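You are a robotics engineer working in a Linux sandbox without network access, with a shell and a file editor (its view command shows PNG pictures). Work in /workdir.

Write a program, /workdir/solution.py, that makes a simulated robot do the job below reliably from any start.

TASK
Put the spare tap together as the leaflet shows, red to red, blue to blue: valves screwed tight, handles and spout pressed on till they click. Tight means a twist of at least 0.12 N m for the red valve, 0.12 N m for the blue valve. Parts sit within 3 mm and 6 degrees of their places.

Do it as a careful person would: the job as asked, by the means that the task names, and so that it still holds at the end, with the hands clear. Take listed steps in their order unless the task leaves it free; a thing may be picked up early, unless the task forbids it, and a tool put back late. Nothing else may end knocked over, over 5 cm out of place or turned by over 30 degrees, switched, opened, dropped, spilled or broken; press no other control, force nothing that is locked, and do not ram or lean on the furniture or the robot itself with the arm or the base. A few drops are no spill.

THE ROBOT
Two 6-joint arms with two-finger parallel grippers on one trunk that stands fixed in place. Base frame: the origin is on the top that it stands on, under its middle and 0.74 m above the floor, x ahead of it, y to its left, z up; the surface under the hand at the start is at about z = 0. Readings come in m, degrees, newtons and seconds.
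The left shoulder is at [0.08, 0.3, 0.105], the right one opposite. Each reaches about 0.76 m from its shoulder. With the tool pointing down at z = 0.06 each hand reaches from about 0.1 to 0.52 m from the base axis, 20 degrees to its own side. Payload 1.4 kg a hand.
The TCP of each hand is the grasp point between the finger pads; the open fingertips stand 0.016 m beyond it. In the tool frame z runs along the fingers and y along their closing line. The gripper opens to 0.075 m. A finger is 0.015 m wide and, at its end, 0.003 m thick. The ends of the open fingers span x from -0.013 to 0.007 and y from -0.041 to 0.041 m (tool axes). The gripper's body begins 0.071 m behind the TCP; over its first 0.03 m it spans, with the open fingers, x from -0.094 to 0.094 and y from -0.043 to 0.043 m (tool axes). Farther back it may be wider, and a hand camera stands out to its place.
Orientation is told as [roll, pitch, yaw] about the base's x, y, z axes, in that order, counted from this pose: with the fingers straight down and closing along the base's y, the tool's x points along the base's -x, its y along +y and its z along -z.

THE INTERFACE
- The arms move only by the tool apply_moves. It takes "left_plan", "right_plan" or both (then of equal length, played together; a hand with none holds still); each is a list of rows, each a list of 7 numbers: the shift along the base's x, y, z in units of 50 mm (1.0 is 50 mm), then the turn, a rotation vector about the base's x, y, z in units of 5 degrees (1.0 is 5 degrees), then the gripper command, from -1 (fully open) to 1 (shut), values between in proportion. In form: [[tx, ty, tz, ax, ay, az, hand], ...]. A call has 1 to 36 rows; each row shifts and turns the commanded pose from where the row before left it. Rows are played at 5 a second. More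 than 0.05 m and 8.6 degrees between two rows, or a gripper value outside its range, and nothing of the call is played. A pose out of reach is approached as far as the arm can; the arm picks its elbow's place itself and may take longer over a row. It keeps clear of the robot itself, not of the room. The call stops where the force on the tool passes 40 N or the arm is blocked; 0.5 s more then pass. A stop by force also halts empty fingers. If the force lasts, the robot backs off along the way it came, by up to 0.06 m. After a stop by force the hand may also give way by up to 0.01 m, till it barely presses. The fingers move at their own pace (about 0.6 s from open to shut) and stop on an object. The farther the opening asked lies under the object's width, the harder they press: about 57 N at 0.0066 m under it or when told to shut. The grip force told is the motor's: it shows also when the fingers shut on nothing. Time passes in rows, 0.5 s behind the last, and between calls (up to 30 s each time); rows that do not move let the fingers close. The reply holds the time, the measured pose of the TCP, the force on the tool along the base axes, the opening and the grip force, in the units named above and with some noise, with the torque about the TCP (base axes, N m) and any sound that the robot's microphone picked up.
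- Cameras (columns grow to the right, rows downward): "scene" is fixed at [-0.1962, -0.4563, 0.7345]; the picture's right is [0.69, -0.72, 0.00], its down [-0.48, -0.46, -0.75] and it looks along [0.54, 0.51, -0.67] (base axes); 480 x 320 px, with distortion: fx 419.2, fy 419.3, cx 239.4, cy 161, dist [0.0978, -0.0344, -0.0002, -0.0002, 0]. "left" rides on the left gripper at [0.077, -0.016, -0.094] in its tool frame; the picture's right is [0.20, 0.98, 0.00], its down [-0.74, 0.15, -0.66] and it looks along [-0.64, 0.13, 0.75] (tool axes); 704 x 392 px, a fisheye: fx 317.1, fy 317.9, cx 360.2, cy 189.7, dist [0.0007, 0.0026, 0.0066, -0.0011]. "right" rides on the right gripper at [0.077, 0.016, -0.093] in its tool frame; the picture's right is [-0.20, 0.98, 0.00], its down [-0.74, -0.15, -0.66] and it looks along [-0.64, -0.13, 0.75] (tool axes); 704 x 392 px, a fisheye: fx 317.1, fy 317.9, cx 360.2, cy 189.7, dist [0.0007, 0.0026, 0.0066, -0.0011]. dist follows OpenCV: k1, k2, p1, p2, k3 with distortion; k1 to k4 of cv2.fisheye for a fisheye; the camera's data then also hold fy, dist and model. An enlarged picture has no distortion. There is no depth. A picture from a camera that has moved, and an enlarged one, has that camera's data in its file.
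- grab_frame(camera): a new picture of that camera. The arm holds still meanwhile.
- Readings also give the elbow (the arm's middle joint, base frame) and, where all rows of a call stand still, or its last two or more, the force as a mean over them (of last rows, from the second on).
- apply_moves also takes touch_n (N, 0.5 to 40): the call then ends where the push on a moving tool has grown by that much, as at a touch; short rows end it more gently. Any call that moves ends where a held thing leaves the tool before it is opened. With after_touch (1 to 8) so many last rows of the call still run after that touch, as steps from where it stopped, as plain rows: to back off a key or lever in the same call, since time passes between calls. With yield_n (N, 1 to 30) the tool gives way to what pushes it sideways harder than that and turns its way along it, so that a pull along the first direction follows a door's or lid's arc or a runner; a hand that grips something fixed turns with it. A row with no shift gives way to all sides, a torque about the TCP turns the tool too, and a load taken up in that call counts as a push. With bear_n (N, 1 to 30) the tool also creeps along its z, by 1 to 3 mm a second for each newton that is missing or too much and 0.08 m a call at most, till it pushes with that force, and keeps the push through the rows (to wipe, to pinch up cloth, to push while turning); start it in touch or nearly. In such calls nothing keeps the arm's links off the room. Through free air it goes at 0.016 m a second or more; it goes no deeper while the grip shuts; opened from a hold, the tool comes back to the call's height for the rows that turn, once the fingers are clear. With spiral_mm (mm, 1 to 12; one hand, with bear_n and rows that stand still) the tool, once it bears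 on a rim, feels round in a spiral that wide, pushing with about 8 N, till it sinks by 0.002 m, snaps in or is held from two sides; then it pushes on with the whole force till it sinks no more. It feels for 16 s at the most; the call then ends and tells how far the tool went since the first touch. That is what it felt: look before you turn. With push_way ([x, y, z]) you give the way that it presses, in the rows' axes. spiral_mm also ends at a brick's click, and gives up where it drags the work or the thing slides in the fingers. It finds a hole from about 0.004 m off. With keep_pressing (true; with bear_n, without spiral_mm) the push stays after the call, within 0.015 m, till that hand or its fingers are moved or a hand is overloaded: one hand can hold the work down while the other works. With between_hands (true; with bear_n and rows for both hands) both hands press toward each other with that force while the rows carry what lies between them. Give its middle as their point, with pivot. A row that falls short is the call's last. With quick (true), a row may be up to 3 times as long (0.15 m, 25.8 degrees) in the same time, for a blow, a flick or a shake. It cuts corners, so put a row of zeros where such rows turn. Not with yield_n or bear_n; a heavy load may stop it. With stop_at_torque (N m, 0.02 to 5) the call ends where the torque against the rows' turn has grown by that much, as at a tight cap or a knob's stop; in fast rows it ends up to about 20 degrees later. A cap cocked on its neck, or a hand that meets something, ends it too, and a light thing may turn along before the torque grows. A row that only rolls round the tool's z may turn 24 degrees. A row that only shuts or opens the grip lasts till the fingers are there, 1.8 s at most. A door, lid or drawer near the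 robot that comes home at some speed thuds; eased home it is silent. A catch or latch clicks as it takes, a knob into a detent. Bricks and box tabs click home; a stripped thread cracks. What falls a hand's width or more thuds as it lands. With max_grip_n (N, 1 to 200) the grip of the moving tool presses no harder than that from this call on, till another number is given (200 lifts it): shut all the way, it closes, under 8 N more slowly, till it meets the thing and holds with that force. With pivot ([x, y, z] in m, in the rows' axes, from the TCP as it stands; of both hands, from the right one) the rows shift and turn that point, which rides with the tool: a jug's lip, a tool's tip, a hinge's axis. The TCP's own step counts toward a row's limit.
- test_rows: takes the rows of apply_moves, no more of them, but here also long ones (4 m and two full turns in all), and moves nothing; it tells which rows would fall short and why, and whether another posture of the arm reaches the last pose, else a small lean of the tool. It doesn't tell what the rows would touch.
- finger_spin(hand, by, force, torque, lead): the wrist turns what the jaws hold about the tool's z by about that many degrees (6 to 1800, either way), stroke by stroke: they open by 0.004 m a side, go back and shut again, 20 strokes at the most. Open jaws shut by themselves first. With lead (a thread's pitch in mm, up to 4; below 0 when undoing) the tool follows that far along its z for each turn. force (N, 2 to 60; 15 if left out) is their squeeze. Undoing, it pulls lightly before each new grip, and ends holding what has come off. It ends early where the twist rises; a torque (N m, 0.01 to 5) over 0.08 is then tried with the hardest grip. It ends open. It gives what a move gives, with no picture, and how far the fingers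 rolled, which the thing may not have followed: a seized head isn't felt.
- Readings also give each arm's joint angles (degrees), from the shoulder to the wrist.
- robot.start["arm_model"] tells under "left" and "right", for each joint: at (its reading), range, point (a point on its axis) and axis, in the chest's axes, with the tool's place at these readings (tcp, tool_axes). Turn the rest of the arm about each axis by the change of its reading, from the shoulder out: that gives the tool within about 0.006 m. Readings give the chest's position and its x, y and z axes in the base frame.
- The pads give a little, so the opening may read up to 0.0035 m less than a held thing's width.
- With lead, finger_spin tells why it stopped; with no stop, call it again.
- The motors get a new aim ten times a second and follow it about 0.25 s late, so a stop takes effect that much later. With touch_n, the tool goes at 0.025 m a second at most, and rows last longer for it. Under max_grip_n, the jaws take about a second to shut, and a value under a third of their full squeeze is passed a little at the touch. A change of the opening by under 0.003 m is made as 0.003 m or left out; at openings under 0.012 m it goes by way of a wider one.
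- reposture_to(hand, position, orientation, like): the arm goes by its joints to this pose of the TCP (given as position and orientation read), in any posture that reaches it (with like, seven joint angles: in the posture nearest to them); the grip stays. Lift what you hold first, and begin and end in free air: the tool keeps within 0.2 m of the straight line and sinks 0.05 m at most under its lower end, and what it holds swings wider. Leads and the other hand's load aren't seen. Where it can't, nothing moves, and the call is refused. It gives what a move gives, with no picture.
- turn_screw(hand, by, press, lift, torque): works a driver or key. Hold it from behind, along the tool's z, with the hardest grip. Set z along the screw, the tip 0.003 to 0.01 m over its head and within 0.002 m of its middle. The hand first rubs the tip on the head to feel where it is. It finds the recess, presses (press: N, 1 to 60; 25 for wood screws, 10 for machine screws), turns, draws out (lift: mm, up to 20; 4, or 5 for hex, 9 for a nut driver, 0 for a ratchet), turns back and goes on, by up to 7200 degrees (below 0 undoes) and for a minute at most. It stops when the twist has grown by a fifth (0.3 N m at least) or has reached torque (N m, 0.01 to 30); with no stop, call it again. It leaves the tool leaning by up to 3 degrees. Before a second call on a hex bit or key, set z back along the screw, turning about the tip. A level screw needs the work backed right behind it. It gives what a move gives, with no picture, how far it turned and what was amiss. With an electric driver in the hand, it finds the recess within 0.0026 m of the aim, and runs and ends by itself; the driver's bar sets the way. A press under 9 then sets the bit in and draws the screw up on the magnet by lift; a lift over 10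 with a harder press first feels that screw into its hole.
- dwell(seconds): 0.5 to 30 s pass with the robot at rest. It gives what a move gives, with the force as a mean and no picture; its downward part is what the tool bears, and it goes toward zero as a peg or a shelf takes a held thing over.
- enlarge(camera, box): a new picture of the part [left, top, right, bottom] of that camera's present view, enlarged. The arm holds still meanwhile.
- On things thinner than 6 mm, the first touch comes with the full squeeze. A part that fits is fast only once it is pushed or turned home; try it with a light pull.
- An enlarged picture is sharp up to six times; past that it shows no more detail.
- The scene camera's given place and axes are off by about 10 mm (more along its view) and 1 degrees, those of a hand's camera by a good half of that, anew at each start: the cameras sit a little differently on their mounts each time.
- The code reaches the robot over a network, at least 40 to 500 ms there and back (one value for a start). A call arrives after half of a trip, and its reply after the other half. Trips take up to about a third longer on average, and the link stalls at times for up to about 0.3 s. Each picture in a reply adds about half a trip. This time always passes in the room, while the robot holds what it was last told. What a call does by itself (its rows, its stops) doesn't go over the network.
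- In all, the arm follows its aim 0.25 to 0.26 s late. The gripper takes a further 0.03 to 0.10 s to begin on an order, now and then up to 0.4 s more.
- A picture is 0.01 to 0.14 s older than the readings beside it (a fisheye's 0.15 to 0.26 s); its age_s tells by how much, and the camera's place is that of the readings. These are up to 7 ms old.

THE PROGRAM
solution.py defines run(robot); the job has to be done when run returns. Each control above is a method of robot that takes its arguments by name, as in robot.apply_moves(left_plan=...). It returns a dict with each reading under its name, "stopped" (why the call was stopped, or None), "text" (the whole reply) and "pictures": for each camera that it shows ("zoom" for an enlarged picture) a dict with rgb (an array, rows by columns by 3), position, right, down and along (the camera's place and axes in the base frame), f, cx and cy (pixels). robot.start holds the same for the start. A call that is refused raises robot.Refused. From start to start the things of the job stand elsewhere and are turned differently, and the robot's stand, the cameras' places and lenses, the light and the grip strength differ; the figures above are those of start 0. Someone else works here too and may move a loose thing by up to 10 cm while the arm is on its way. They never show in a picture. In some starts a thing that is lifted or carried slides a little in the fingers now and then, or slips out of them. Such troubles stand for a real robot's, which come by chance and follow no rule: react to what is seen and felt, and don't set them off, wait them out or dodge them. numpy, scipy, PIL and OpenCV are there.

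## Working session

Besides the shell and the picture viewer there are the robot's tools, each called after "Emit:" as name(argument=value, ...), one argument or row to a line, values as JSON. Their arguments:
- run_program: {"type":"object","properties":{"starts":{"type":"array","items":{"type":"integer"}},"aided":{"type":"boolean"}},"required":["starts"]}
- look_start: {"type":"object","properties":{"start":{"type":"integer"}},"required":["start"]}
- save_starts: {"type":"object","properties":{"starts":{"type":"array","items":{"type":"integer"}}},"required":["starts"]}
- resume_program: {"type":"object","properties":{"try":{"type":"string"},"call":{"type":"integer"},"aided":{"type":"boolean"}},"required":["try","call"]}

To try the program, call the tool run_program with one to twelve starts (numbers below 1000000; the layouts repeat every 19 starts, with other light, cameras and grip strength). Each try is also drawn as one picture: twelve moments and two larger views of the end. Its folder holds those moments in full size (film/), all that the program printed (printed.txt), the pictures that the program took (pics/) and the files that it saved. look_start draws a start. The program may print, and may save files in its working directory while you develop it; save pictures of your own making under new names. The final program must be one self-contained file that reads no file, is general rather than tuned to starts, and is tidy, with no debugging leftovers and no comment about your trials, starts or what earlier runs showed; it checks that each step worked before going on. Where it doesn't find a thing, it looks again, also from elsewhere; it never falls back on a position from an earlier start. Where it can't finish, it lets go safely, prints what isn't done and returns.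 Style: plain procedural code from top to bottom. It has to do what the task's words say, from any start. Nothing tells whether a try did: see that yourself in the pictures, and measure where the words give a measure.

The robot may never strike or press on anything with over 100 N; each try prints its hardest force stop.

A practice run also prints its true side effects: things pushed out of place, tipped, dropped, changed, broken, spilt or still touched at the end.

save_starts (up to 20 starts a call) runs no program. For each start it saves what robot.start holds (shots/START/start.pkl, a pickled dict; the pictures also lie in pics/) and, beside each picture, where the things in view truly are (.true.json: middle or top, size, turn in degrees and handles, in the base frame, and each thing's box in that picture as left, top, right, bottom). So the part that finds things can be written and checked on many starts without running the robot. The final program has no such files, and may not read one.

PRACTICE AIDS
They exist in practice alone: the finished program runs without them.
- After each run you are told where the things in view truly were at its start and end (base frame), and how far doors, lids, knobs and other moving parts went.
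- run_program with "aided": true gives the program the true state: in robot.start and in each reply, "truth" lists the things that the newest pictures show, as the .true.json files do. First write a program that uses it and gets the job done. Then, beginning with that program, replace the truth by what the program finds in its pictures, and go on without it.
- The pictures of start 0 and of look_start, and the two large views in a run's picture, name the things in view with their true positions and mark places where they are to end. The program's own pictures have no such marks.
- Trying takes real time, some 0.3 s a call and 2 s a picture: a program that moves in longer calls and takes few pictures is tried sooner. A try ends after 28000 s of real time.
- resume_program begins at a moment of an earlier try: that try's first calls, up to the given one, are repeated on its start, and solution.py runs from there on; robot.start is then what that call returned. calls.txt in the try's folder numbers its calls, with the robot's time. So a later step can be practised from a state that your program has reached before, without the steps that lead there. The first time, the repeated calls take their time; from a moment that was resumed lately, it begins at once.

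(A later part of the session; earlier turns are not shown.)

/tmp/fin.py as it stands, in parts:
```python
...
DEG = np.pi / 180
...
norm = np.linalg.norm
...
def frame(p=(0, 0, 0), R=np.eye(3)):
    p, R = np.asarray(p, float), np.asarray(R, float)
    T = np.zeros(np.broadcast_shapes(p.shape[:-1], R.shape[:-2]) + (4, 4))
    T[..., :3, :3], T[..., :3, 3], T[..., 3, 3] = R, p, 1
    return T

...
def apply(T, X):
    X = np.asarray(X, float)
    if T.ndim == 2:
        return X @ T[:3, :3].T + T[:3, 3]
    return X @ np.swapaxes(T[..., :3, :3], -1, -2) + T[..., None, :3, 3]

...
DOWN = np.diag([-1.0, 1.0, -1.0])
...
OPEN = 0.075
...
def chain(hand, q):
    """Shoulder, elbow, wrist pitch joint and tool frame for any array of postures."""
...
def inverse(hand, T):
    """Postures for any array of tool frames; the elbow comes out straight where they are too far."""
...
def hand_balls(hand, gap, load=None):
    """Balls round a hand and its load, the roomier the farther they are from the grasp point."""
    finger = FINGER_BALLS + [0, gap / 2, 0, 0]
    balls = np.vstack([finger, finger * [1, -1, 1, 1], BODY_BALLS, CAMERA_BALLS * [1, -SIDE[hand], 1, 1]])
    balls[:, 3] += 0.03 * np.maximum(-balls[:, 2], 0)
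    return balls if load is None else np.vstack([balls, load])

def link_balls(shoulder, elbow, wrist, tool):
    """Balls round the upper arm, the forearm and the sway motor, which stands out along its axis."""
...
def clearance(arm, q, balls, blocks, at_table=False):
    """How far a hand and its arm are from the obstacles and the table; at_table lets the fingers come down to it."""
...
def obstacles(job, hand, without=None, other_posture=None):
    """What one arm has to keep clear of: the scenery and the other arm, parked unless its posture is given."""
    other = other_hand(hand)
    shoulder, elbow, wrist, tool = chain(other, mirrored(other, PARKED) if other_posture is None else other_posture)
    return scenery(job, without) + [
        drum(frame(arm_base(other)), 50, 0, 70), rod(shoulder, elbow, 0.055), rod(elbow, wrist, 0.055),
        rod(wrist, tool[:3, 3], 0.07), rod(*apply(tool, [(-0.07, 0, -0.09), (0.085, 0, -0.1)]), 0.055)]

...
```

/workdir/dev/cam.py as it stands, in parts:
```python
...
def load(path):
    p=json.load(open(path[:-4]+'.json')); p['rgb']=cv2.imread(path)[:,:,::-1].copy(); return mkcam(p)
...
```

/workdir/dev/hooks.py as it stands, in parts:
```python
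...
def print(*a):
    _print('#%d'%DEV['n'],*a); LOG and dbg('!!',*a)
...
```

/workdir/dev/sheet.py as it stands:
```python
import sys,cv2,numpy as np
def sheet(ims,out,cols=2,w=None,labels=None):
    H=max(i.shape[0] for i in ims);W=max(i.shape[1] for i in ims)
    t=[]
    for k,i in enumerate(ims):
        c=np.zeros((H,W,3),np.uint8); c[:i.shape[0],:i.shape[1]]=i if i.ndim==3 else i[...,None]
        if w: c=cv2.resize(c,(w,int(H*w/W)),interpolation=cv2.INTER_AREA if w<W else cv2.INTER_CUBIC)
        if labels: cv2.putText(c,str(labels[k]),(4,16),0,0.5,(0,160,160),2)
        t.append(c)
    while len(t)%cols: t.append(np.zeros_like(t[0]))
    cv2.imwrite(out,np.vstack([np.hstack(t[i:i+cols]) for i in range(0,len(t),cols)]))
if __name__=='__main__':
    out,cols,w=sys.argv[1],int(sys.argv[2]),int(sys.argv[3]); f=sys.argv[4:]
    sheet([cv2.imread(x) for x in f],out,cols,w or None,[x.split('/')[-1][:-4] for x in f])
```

```bash
cd /workdir && for s in 31 33; do echo "=== $s"; awk '/== mark red_handle/{p=1} /== mark lined_red_handle/{p=0} p' runs/029_start$s/log.txt | cut -c1-230 | head -52; done; cat > solution.py <<'E'
def run(robot):
    print(robot.start['text'])
    robot.grab_frame(camera='scene'); robot.grab_frame(camera='right')
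E
```

```text
=== 31
== mark red_handle call 334 t 646.0
   d113 fit handle q=0.48 n=176 moved [ 4.   0.3 -4.9  0.7 -2.4  1.7]
   d114 fit handle q=0.54 n=667 moved [-0.7 -1.4  6.6 -1.3  1.6  0.4]
red handle {'opening': 0.056, 'width': 0.026, 'cost': 0.08163265306122448, 'seats': True, 'score': 1.9069884335188676, 'hand': 'left', 'to_seat': True} [-0.17  0.   -0.98] [0.29 0.26 0.11]
   d115 fit handle q=0.52 n=186 moved [-0.5  1.4 -3.7 -0.5  0.9 -0.5]
   d116 fit handle q=0.52 n=643 moved [-0.8 -0.1  2.3  1.6  0.5  0.3]
   d117 fit handle q=0.53 n=216 moved [ 1.  -0.3 -1.6 -0.5  0.5  0.1]
   d118 fit handle q=0.56 n=677 moved [-0.5 -0.2  1.7  0.6 -0.5 -1. ]
gap 0.0262 0.026 [-0.3 -0.2  2.2]
   d119 fit handle q=0.51 n=157 moved [ 1.4  0.2 -2.2 -0.3  4.  -1.8]
   d120 fit handle q=0.55 n=554 moved [-0.3  0.1  0.8  0.8 -0.8  1.2]
   #352 left {} F [0.2, 0.3, -0.8] gap 0.0 | stopped in row 5 (left hand): the held thing left the tool
!! red handle: the left arm was stopped on its way: stopped in row 5 (left hand): the held thing left the tool; the commanded pose is now the measured one
   d121 fit tap q=0.75 n=215 moved [-1.5 -1.5 -1.5  0.7  0.5  0.1]
!! red handle: no camera gets near enough
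!! red handle: no camera gets near enough
   d122 fit tap q=0.76 n=232 moved [-1.5 -0.7 -8.   1.4  1.2 -0.2]
   d123 fit handle q=0.57 n=554 moved [-0.  0.  0.  0.  0. -0.]
likeliest red handle [0.57 0.56 0.56 0.55 0.29 0.28 0.27 0.27 0.27 0.26 0.25 0.25] [284.92 499.28  18.39] [-0.57  0.59  0.57]
red handle {'opening': 0.064, 'width': 0.045, 'cost': 0.4, 'seats': False, 'score': 0.98, 'hand': 'left', 'to_seat': False} [-0.87  0.   -0.5 ] [ 0.2  -0.16  0.  ]
   d124 fit handle q=0.59 n=170 moved [ 1.2 -0.3  1.5  1.7  0.  -1.3]
   d125 fit handle q=0.58 n=623 moved [-0.5  0.2  0.6 -0.2 -0.4  1.4]
   d126 fit handle q=0.51 n=149 moved [ 0.4 -0.7 -0.  -0.7  0.  -2.8]
   d127 fit handle q=0.44 n=496 moved [-0.3  0.5  0.1  0.2  1.3  3.6]
gap 0.0436 0.045 [0.8 0.8 0.1]
   d128 fit handle q=0.52 n=152 moved [ 1.  -0.9 -1.7 -0.3 -0.8  2.7]
   d129 fit handle q=0.40 n=505 moved [-0.   0.5  0.4 -0.   0.1 -0.9]
   d130 fit handle q=0.54 n=156 moved [ 2.  -0.1 -0.3  0.3  0.3 -0.3]
   d131 fit handle q=0.43 n=510 moved [ 2.2  0.4  0.  -0.3 -0.4  0. ]
   at [-1.62 -2.2   6.27 -0.15 -0.02  0.03]
   #404 left {'bear_n': 2} F [0.9, 1.2, 2.8] gap 0.0436 | 
put down [ 0.71  0.75  4.95  0.71 -0.46  0.15]
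   d132 fit handle q=0.47 n=172 moved [-1.4 13.6 -9.1 -1.7  0.8  1. ]
   d133 fit handle q=0.42 n=685 moved [ 0.6 -0.7  4.2 -6.4  0.7 -1.2]
   d134 fit holder q=0.76 n=209 moved [ 2.9 -1.9 -4.8  0.4 -0.1 -0.6]
red handle {'opening': 0.056, 'width': 0.026, 'cost': 0.32653061224489793, 'seats': True, 'score': 1.6453139619567283, 'hand': 'left', 'to_seat': True} [-0.34  0.   -0.94] [0.29 0.26 0.11]
   d135 fit handle q=0.49 n=192 moved [ 1.4 -4.8  7.  -2.1 -0.6 -2.7]
   d136 fit handle q=0.45 n=645 moved [ 0.6 -0.7  0.7 -6.  -0.8  2.7]
   d137 fit handle q=0.52 n=208 moved [ 0.3 -4.  -3.6 -1.6 -0.1  1. ]
!! red handle: the red handle isn't where it was
   d138 fit handle q=0.54 n=184 moved [-2.6  4.  -3.6 -0.5  1.1  1.6]
   d139 fit handle q=0.51 n=702 moved [ 0.7  0.2 -4.3 -1.  -0.4 -0.7]
   d140 fit holder q=0.76 n=218 moved [-1.1 -0.8 -4.   0.3  0.2  0.4]
red handle {'opening': 0.056, 'width': 0.026, 'cost': 0.08163265306122448, 'seats': True, 'score': 1.7650985324828934, 'hand': 'left', 'to_seat': True} [-0.17  0.   -0.98] [0.29 0.26 0.11]
   d141 fit handle q=0.54 n=188 moved [ 4.8 -3.9  4.9 -0.7  0.8  0.4]
   d142 fit handle q=0.55 n=656 moved [-1.3  0.2  2.8 -0.7 -0.7 -1.1]
   d143 fit handle q=0.53 n=216 moved [-0.5 -0.6 -1.8  0.1  0.9  0.5]
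   d144 fit handle q=0.57 n=680 moved [-0.6  0.3  1.8 -0.1 -0.9 -0.4]
gap 0.026 0.026 [ 0.6 -0.3  2.1]
   d145 fit handle q=0.47 n=157 moved [ 4.2  0.5 -4.8 -0.8  5.3  2.6]
   d146 fit handle q=0.60 n=581 moved [-3.5  0.1  2.8  0.8 -2.6 -3.3]
   d147 fit tap q=0.69 n=206 moved [ 1.2  1.1 -1.4 -0.1  0.2 -0. ]
=== 33
== mark red_handle call 396 t 774.2
   d140 fit tap q=0.74 n=239 moved [-3.9  2.4 -4.1  1.1  0.9 -0.3]
   d141 fit handle q=0.54 n=181 moved [ 0.3  0.6 -6.7 -1.8 -0.   1.1]
   d142 fit handle q=0.63 n=661 moved [-0.1 -1.   4.5  0.5 -0.1 -1.5]
red handle {'opening': 0.056, 'width': 0.026, 'cost': 0.08163265306122448, 'seats': True, 'score': 1.9069694377630066, 'hand': 'left', 'to_seat': True} [-0.17  0.   -0.98] [0.29 0.26 0.11]
   d143 fit handle q=0.49 n=185 moved [ 0.8  0.7 -3.5 -0.1  0.5 -0.5]
   d144 fit handle q=0.52 n=648 moved [-0.6 -0.4  2.3  1.5  0.1  0.4]
   d145 fit handle q=0.50 n=219 moved [-0.  -0.7 -1.  -0.3  0.6 -0.1]
   d146 fit handle q=0.50 n=678 moved [-0.   0.3  0.6  0.3 -0.4 -0.2]
gap 0.0268 0.026 [-0.3  0.5  2.9]
   #413 left {} F [-0.5, 0.1, -0.7] gap 0.0 | stopped in row 5 (left hand): the held thing left the tool
!! red handle: the red handle has slipped from the fingers
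   d147 fit tap q=0.74 n=340 moved [-3.2 -1.3 -4.5  0.3  1.   0. ]
   d148 fit tap q=0.70 n=315 moved [-4.2  0.6 -4.   0.9  1.2  0.1]
   d149 fit handle q=0.58 n=446 moved [ 0.  0.  0.  0. -0.  0.]
likeliest red handle [0.58 0.58 0.57 0.57 0.53 0.46 0.3  0.27 0.27 0.27 0.26 0.25] [441.19 281.71  14.11] [-0.56  0.59  0.58]
red handle {'opening': 0.064, 'width': 0.045, 'cost': 0.4, 'seats': False, 'score': 0.9638001069569291, 'hand': 'left', 'to_seat': False} [-0.87  0.   -0.5 ] [0.44 0.36 0.  ]
   d150 fit handle q=0.59 n=169 moved [ 1.5 -1.  -1.2  0.6 -0.7 -0.6]
   d151 fit handle q=0.62 n=631 moved [-0.4  0.9 -0.2 -0.2 -0.8  0.5]
   d152 fit handle q=0.52 n=151 moved [ 0.4 -0.2 -0.5  0.2  0.5 -2. ]
   d153 fit handle q=0.48 n=529 moved [-0.5  0.7  0.2 -0.1 -0.1  2.9]
gap 0.0436 0.045 [ 0.2  0.1 -0.7]
   d154 fit handle q=0.49 n=176 moved [-0.  -1.1 -0.4  0.3  0.2  2.6]
   d155 fit handle q=0.48 n=600 moved [ 0.3  0.3  0.4  0.  -0.1 -0.5]
   d156 fit handle q=0.57 n=175 moved [ 3.9  1.1 -0.3 -0.9 -0.1 -1.5]
   d157 fit handle q=0.51 n=606 moved [-3.7  0.1  0.2  0.9  0.1 -1.7]
   at [-1.15 -1.85  5.89 -0.07 -0.12 -0.14]
   #443 left {'bear_n': 2} F [0.5, 1.3, 2.1] gap 0.0436 | 
put down [ 1.18  0.28 -2.08  0.03 -0.03 -0.13]
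   d158 fit tap q=0.70 n=152 moved [-3.5  1.1 -4.6  1.3  1.   0.1]
   d159 fit handle q=0.50 n=175 moved [-3.1  5.  -2.9 -0.9 -0.1  0.6]
   d160 fit handle q=0.40 n=641 moved [-0.   0.3 -0.3 -3.7 -2.4 -0.6]
   d161 fit handle q=0.58 n=103 moved [-1.5  0.7  0.8  0.3 -0.3 -3.1]
red handle {'opening': 0.056, 'width': 0.026, 'cost': 0.08163265306122448, 'seats': True, 'score': 1.9069673186483735, 'hand': 'left', 'to_seat': True} [-0.17  0.   -0.98] [0.29 0.26 0.11]
   d162 fit handle q=0.42 n=187 moved [ 2.4  2.9 -5.3 -1.2  0.4  4.9]
   d163 fit handle q=0.26 n=645 moved [ 2.5  2.3 -2.5 -2.3 -0.5 -0.4]
!! red handle: the red handle isn't where it was
   d164 fit tap q=0.70 n=180 moved [-0.7 -0.8 -4.   0.7  0.5  0.4]
   d165 fit handle q=0.49 n=173 moved [ 1.7 -0.8 -9.9 -1.7 -2.   1.9]
   d166 fit handle q=0.53 n=678 moved [-1.2 -1.4  8.2 -4.7 -1.8 -1.2]
   d167 fit handle q=0.55 n=108 moved [-0.1 -2.  -1.6  0.1 -0.2 -2.1]
red handle {'opening': 0.056, 'width': 0.026, 'cost': 0.08163265306122448, 'seats': True, 'score': 1.9069676182565343, 'hand': 'left', 'to_seat': True} [-0.17  0.   -0.98] [0.29 0.26 0.11]
   d168 fit handle q=0.48 n=185 moved [ 1.7 -1.8 -3.2 -0.8 -0.1  1.6]
   d169 fit handle q=0.42 n=652 moved [ 0.1  0.1  1.9 -2.3 -1.1 -0.9]
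   d170 fit handle q=0.45 n=216 moved [ 0.9 -0.5 -2.4 -0.6  0.3  0.8]
   d171 fit handle q=0.50 n=700 moved [-1.4  2.   3.8  0.3 -0.6 -0.6]
gap 0.0273 0.026 [0.7 0.6 1.7]
   d172 fit handle q=0.49 n=154 moved [ 3.3  0.4 -1.3  0.5  6.9 -1.9]
   d173 fit handle q=0.49 n=544 moved [-1.5 -0.   1.3  0.  -1.1  1.3]
   d174 fit tap q=0.67 n=532 moved [-0.6  0.1 -0.8 -0.1  0.3 -0. ]
   d175 fit handle q=0.47 n=151 moved [ 3.2  0.2 -2.4 -0.3  2.6  0.3]
   d176 fit handle q=0.55 n=549 moved [-3.1 -0.1  2.1  0.1 -2.  -0.8]
```

Emit:
resume_program(
  try="029_start37",
  call=44,
)

```text
start 37: the program ran to its end; ended at 96 s after 2 calls; force stops 0; side effects: none; picture: runs/030_start37/film.png
truly, at the start (base frame, m): valve shroud middle [0.212, 0.147, 0.014], turned 160.0 degrees; valve shroud middle [0.459, 0.337, 0.014], turned -51.0 degrees; red valve middle [0.474, -0.215, 0.013], turned -9.0 degrees; red cross handle middle [0.395, 0.083, 0.014], turned 74.0 degrees; blue valve middle [0.446, -0.429, 0.011], turned -157.0 degrees; blue cross handle middle [0.11, 0.011, 0.014], turned 101.0 degrees; swan spout middle [0.223, -0.197, 0.089], turned -95.0 degrees; valve holder middle [0.274, -0.271, 0.014], turned -91.0 degrees; filter spout middle [0.387, 0.448, 0.085], turned -30.0 degrees; spout holder middle [0.36, 0.48, 0.013], turned -90.0 degrees; hose connector middle [0.32, 0.48, 0.036], turned -90.0 degrees; flow knob middle [0.23, 0.48, 0.011], turned -90.0 degrees; filter housing middle [0.425, 0.585, 0.051], turned -90.0 degrees; filter housing middle [0.33, 0.585, 0.051], turned -90.0 degrees; filter housing middle [0.235, 0.585, 0.051], turned -90.0 degrees; tap leaflet middle [0.609, -0.039, 0.133], turned -90.0 degrees
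truly, at the end (base frame, m): valve shroud middle [0.212, 0.147, 0.014], turned 160.0 degrees; valve shroud middle [0.459, 0.337, 0.014], turned -51.0 degrees; red valve middle [0.11, -0.449, 0.011], turned -73.0 degrees; red cross handle middle [0.395, 0.083, 0.014], turned 74.0 degrees; blue valve middle [0.446, -0.429, 0.011], turned -157.0 degrees; swan spout middle [0.223, -0.197, 0.089], turned -95.0 degrees; valve holder middle [0.274, -0.271, 0.014], turned -91.0 degrees; filter spout middle [0.387, 0.448, 0.085], turned -30.0 degrees; hose connector middle [0.32, 0.48, 0.036], turned -90.0 degrees; flow knob middle [0.23, 0.48, 0.011], turned -90.0 degrees; filter housing middle [0.235, 0.585, 0.051], turned -90.0 degrees; filter housing middle [0.33, 0.585, 0.051], turned -90.0 degrees; spout holder middle [0.36, 0.48, 0.013], turned -90.0 degrees; filter housing middle [0.425, 0.585, 0.051], turned -90.0 degrees
time: 94.5
left_position: [0.2453, 0.3972, 0.305]
left_orientation: [-26.8, 30.8, 154.0]
left_wrist_force: [-0.2, -0.8, -0.6]
left_torque: [0.03, 0.01, -0.01]
left_finger_gap: 0.0751
left_gripper_force: 0.1
left_joint angles: [-57.9, -37.9, 0.0, 102.7, 82.2, 66.0, 110.8]
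left_elbow: [-0.0159, 0.18, 0.313]
right_position: [0.1005, -0.4297, 0.0541]
right_orientation: [7.6, -16.0, -2.4]
right_wrist_force: [-0.1, -0.8, 0.6]
right_torque: [-0.03, 0.02, 0.0]
right_finger_gap: 0.0751
right_gripper_force: 0.1
right_joint angles: [-76.5, -24.1, 0.0, 138.7, 68.6, 72.6, -75.7]
right_elbow: [0.04, -0.2149, 0.346]
right joints allow a turn about the tool's z of: [50.0, 0.0]
chest position: [-0.0001, 0.0001, 0.1051]
chest axes: [[1.0, 0.0, 0.0], [0.0, 1.0, 0.0], [0.0, 0.0, 1.0]]
stops so far: 1
stopped in row 3 (right hand): the arm was blocked (arm near the robot's body); the commanded pose is now the measured one
```

```bash
cd /workdir && ls runs/030_start37/pics runs/030_start37/film | tr '\n' ' '; python3 dev/sheet.py v/a.jpg 3 528 $(ls runs/030_start37/pics/*scene.png | tail -1) $(ls runs/030_start37/pics/*right.png | tail -1) runs/029_start31/d133* runs/029_start31/d136* runs/029_start33/d160* runs/029_start33/d163*; grep -rh "near the robot\|blocked" runs/*/log.txt runs/*/printed.txt | cut -c1-220 | sort | uniq | head -20
```

```text
runs/030_start37/film: 00_0s.png 01_5s.png 02_19s.png 03_45s.png 04_52s.png 05_58s.png 06_70s.png 07_76s.png 08_82s.png 09_87s.png 10_95s.png 11_96s.png  runs/030_start37/pics: 058_scene.json 058_scene.png 059_right.json 059_right.png    #44 right {} F [0.8, 0.8, 0.4] gap 0.0751 | stopped in row 3 (right hand): the arm was blocked (arm near the robot's body)
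   #63 left {} F [1.1, -0.7, 0.0] gap 0.0269 | the left forearm leant on something, up to 12 N stops so far: 1 stopped in row 24 (left hand): the arm was blocked (forearm on something outside)
!! red handle the left arm was stopped on its way: stopped in row 24 (left hand): the arm was blocked (forearm on something outside); the commanded pose is now the measured one
!! red valve: the right arm was stopped on its way: stopped in row 3 (right hand): the arm was blocked (arm near the robot's body); the commanded pose is now the measured one
#44 red valve: the right arm was stopped on its way: stopped in row 3 (right hand): the arm was blocked (arm near the robot's body); the commanded pose is now the measured one
#63 red handle the left arm was stopped on its way: stopped in row 24 (left hand): the arm was blocked (forearm on something outside); the commanded pose is now the measured one
stopped in row 3 (right hand): the arm was blocked (arm near the robot's body); the commanded pose is now the measured one
```

View /workdir/v/a.jpg

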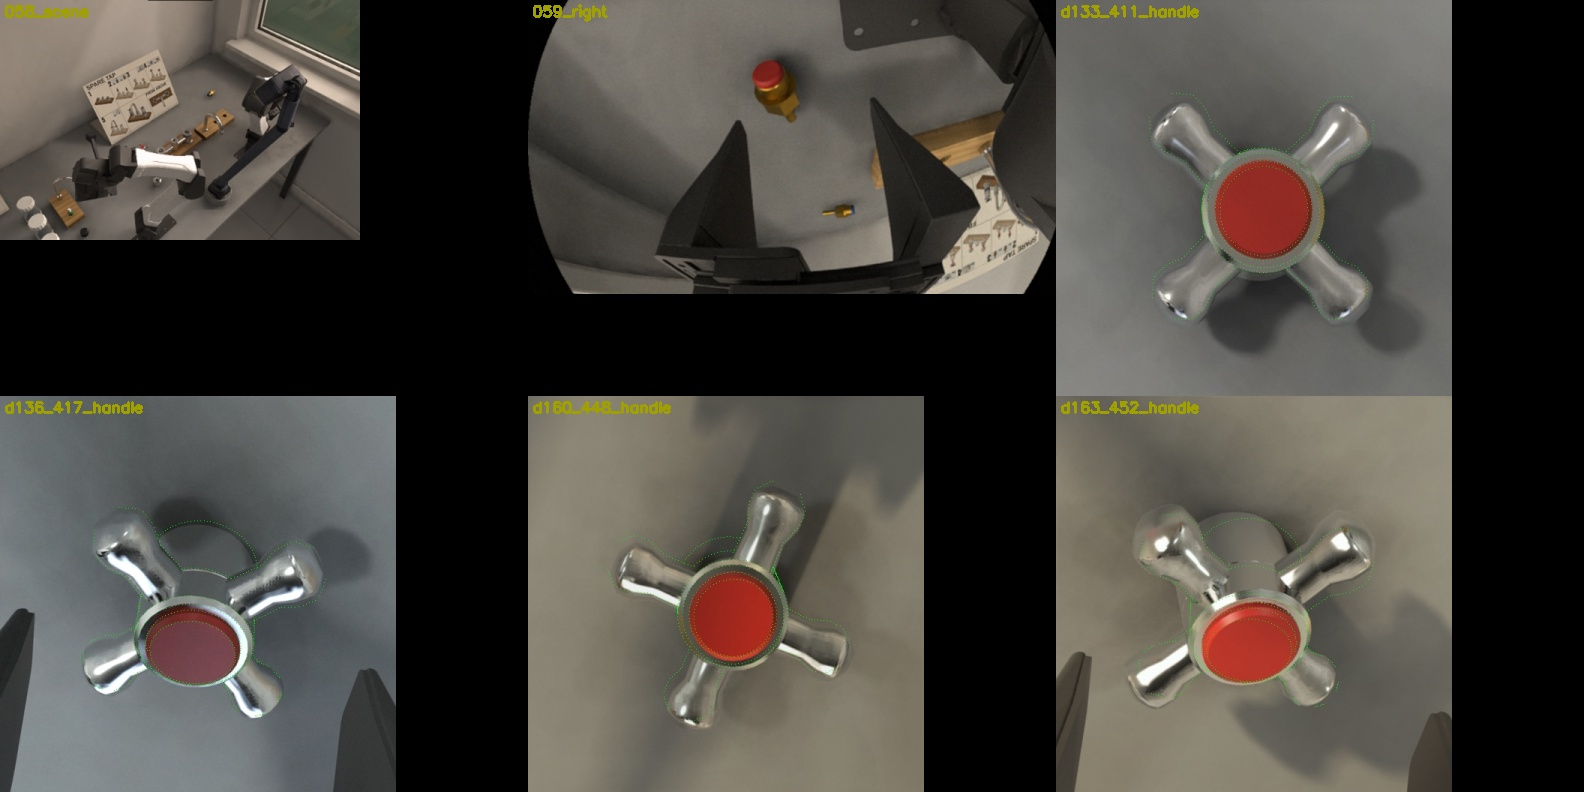

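```bash
cd /workdir && cat dev/env.py; cat > dev/t43.py <<'E'
exec(open('dev/env.py').read())
job,_,n=pickle.load(open('runs/029_start37/state_red_valve.pkl','rb')); arm=job['arms']['right']
T=frame([0.1005,-0.4297,0.0541],Rotation.from_euler('xyz',[7.6,-16,-2.4],degrees=True).as_matrix()@DOWN); q=inverse('right',T); print(q/DEG)
balls=hand_balls('right',OPEN); sh,el,wr,T=chain('right',q); X=apply(T,balls[:,:3]); links,radii=link_balls(sh,el,wr,T)
own=np.concatenate([links[:7],sh[None]*[1,1,.4]]); big=balls[:,3]>.012
g=norm(X[big,None]-own[None],axis=-1)-balls[big,3,None]-np.r_[radii[:7],.055]
print((g*1e3).round().astype(int)); print((X[big]*1e3).round()); print(clearance(arm,q,balls,obstacles(job,'right','red valve')))
print(links*1e3)
E
python3 dev/t43.py
```

```text
import glob
for f in sorted(glob.glob('/workdir/src/*.py'))+['/workdir/dev/util.py']: exec(compile(open(f).read(),f,'exec'))
[-76.64 -24.14 138.68  68.64  17.39 -75.79]
[[  9  46  92 139 185 228 188  35]
 [ 23  55  97 142 186 228 187  49]
 [ 41  68 106 148 191 231 189  67]
 [ 63  85 118 156 196 235 192  88]
 [104 141 181 223 264 303 257 110]
 [110 146 184 225 265 304 256 119]
 [120 153 190 229 268 306 258 130]
 [133 164 198 235 272 309 260 145]
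 [ 85 117 155 195 236 275 228 100]
 [ 57  88 127 168 210 250 205  77]
 [ 29  59  99 142 186 227 184  58]
 [ 97 126 161 199 238 276 228 114]
 [ 71  98 134 173 213 252 205  93]
 [ 47  71 107 147 189 229 184  76]
 [116 142 173 209 245 281 233 134]
 [ 93 116 147 183 221 257 210 115]
 [ 73  93 123 159 197 235 190 100]
 [ 95 113 139 172 207 242 194 123]
 [ 61  81 111 147 184 222 174  90]
 [ 73  84 105 134 168 202 152 109]
 [ 87  89 100 121 148 179 126 129]
 [ 72  90 119 155 193 231 184 104]
 [ 66  86 117 155 194 233 187  96]
 [ 62  84 117 156 196 235 191  90]
 [ 62  86 120 160 200 239 197  86]
 [ 54  79 114 153 193 232 193  73]]
[[  89. -388.  118.]
 [ 114. -389.  125.]
 [ 139. -390.  132.]
 [ 163. -391.  141.]
 [  89. -486.  105.]
 [ 114. -487.  113.]
 [ 139. -488.  120.]
 [ 163. -490.  129.]
 [  86. -469.  126.]
 [  86. -439.  129.]
 [  86. -410.  133.]
 [ 121. -471.  136.]
 [ 121. -441.  140.]
 [ 121. -411.  143.]
 [ 157. -472.  146.]
 [ 157. -442.  150.]
 [ 157. -412.  154.]
 [ 152. -445.  169.]
 [ 115. -444.  162.]
 [ 106. -447.  192.]
 [  96. -452.  226.]
 [  63. -441.  164.]
 [  45. -436.  155.]
 [  27. -431.  146.]
 [  10. -427.  137.]
 [  -9. -421.  128.]]
0.02031365933665459
[[  64.62 -319.46  105.  ]
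 [  59.63 -298.45  153.18]
 [  54.64 -277.45  201.37]
 [  49.65 -256.44  249.55]
 [  44.66 -235.44  297.74]
 [  39.67 -214.43  345.92]
 [  51.13 -262.66  336.47]
 [  62.59 -310.88  327.01]
 [  74.04 -359.11  317.56]
 [  85.5  -407.33  308.1 ]
 [  96.95 -455.55  298.65]
 [ 103.4  -482.7   260.04]
 [ 109.85 -509.84  221.43]]
```

```bash
cd /workdir && for x in "024_start4 d189" "024_start4 d196" "024_start1 d208" "025_start9 d153" "029_start33 d214" "029_start34 d097" "029_start34 d045"; do set -- $x; echo "-- $x"; grep -B2 -A2 "$2 " runs/$1/log.txt | cut -c1-130; done
```

```text
-- 024_start4 d189
gap 0.0172 0.018 [0.2 0.  0.3]
   d188 fit tap q=0.60 n=301 moved [-2.   3.1 -2.5  0.3  0.4  0.4]
   d189 fit spout q=0.43 n=149 moved [-0.4 -3.6  0.8  0.4  1.5  1.1]
   d190 fit spout q=0.50 n=395 moved [-0.8  1.6 -0.   0.  -0.9 -0.6]
spout {'opening': 0.046, 'width': 0.018, 'cost': 0.07777777777777778, 'seats': True, 'score': 1.7088489417821824, 'hand': 'left', 
-- 024_start4 d196
gap 0.0172 0.018 [-0.5  0.3 -0.5]
   d195 fit spout q=0.53 n=198 moved [-0.6  0.7 -0.4 -0.8  0.4  0. ]
   d196 fit spout q=0.44 n=163 moved [-0.3  0.3  0.4 -0.8  0.1 -0.1]
holder rise [(0.83, 1), (0.84, 1), (0.85, 2), (0.84, 2)]
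holder rise [(0.85, 0), (0.84, 1), (0.79, 4), (0.4, 25)]
-- 024_start1 d208
gap 0.017 0.018 [-0.2  0.5 -0.8]
   d207 fit spout q=0.52 n=189 moved [-0.5  0.4 -0.1 -0.1  0.5  0.3]
   d208 fit spout q=0.47 n=122 moved [-0.2 -0.5 -0.1  0.5  0.3 -0.1]
holder rise [(0.8, -2), (0.79, -1), (0.76, 1), (0.74, 1)]
   #550 left {} F [-1.6, 2.1, -3.4] gap 0.017 | left hand out of reach, approached as far as the arm can: row 1 (row 1: joint 4 at
-- 025_start9 d153
   d151 fit spout q=0.69 n=184 moved [-2.   6.6 -7.3  3.4  0.1  3. ]
   d152 fit spout q=0.59 n=232 moved [-0.7  0.1  0.4 -0.   0.6  0.5]
   d153 fit spout q=0.46 n=243 moved [ 0.6 -0.3  3.5 -0.7 -2.1  0.1]
   d154 fit spout q=0.54 n=217 moved [-0.5 -5.3  4.  -3.4  1.3 -4.1]
gap 0.017 0.018 [ 1.  -0.4  1.9]
-- 029_start33 d214
   d212 fit spout q=0.61 n=261 moved [0.1 1.3 0.4 1.8 0.  0.8]
   d213 fit spout q=0.55 n=264 moved [-1.1  0.5  0.   0.2  0.3  0.2]
   d214 fit spout q=0.47 n=200 moved [ 0.3 -0.   0.2 -0.2  0.1  0.1]
gap 0.0172 0.018 [ 0.1 -1.8 -0.3]
   d215 fit tap q=0.61 n=328 moved [-1.7  2.4  0.2  0.6 -0.1  0.5]
-- 029_start34 d097
== mark blue_shroud call 308 t 606.8
   d096 fit shroud q=0.50 n=78 moved [ 1.1  1.2 -8.9 -0.4  2.1  1.2]
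   d097 fit shroud q=0.34 n=358 moved [-0.8  0.2 -2.5  0.8  0.1 -0.3]
blue shroud {'opening': 0.066, 'width': 0.038, 'cost': 0.0, 'seats': True, 'score': 1.560888116272622, 'hand': 'left', 'to_seat': 
   d098 fit shroud q=0.38 n=111 moved [ 4.7 -0.8  1.5  0.1  1.9  0.5]
-- 029_start34 d045
gap 0.0184 0.019 [ 0.2 -0.4  0.4]
   d044 fit valve q=0.59 n=79 moved [-1.1 -2.9  2.6  0.9  8.4 18.3]
   d045 fit valve q=0.40 n=505 moved [-0.4  1.1 -0.5  0.7 -0.   0.2]
   d046 fit valve q=0.60 n=77 moved [ 1.1 -2.3  1.1  0.2 -0.1 17.4]
   d047 fit valve q=0.37 n=505 moved [-0.4  1.1 -1.1 -0.2  0.1  0.1]
```

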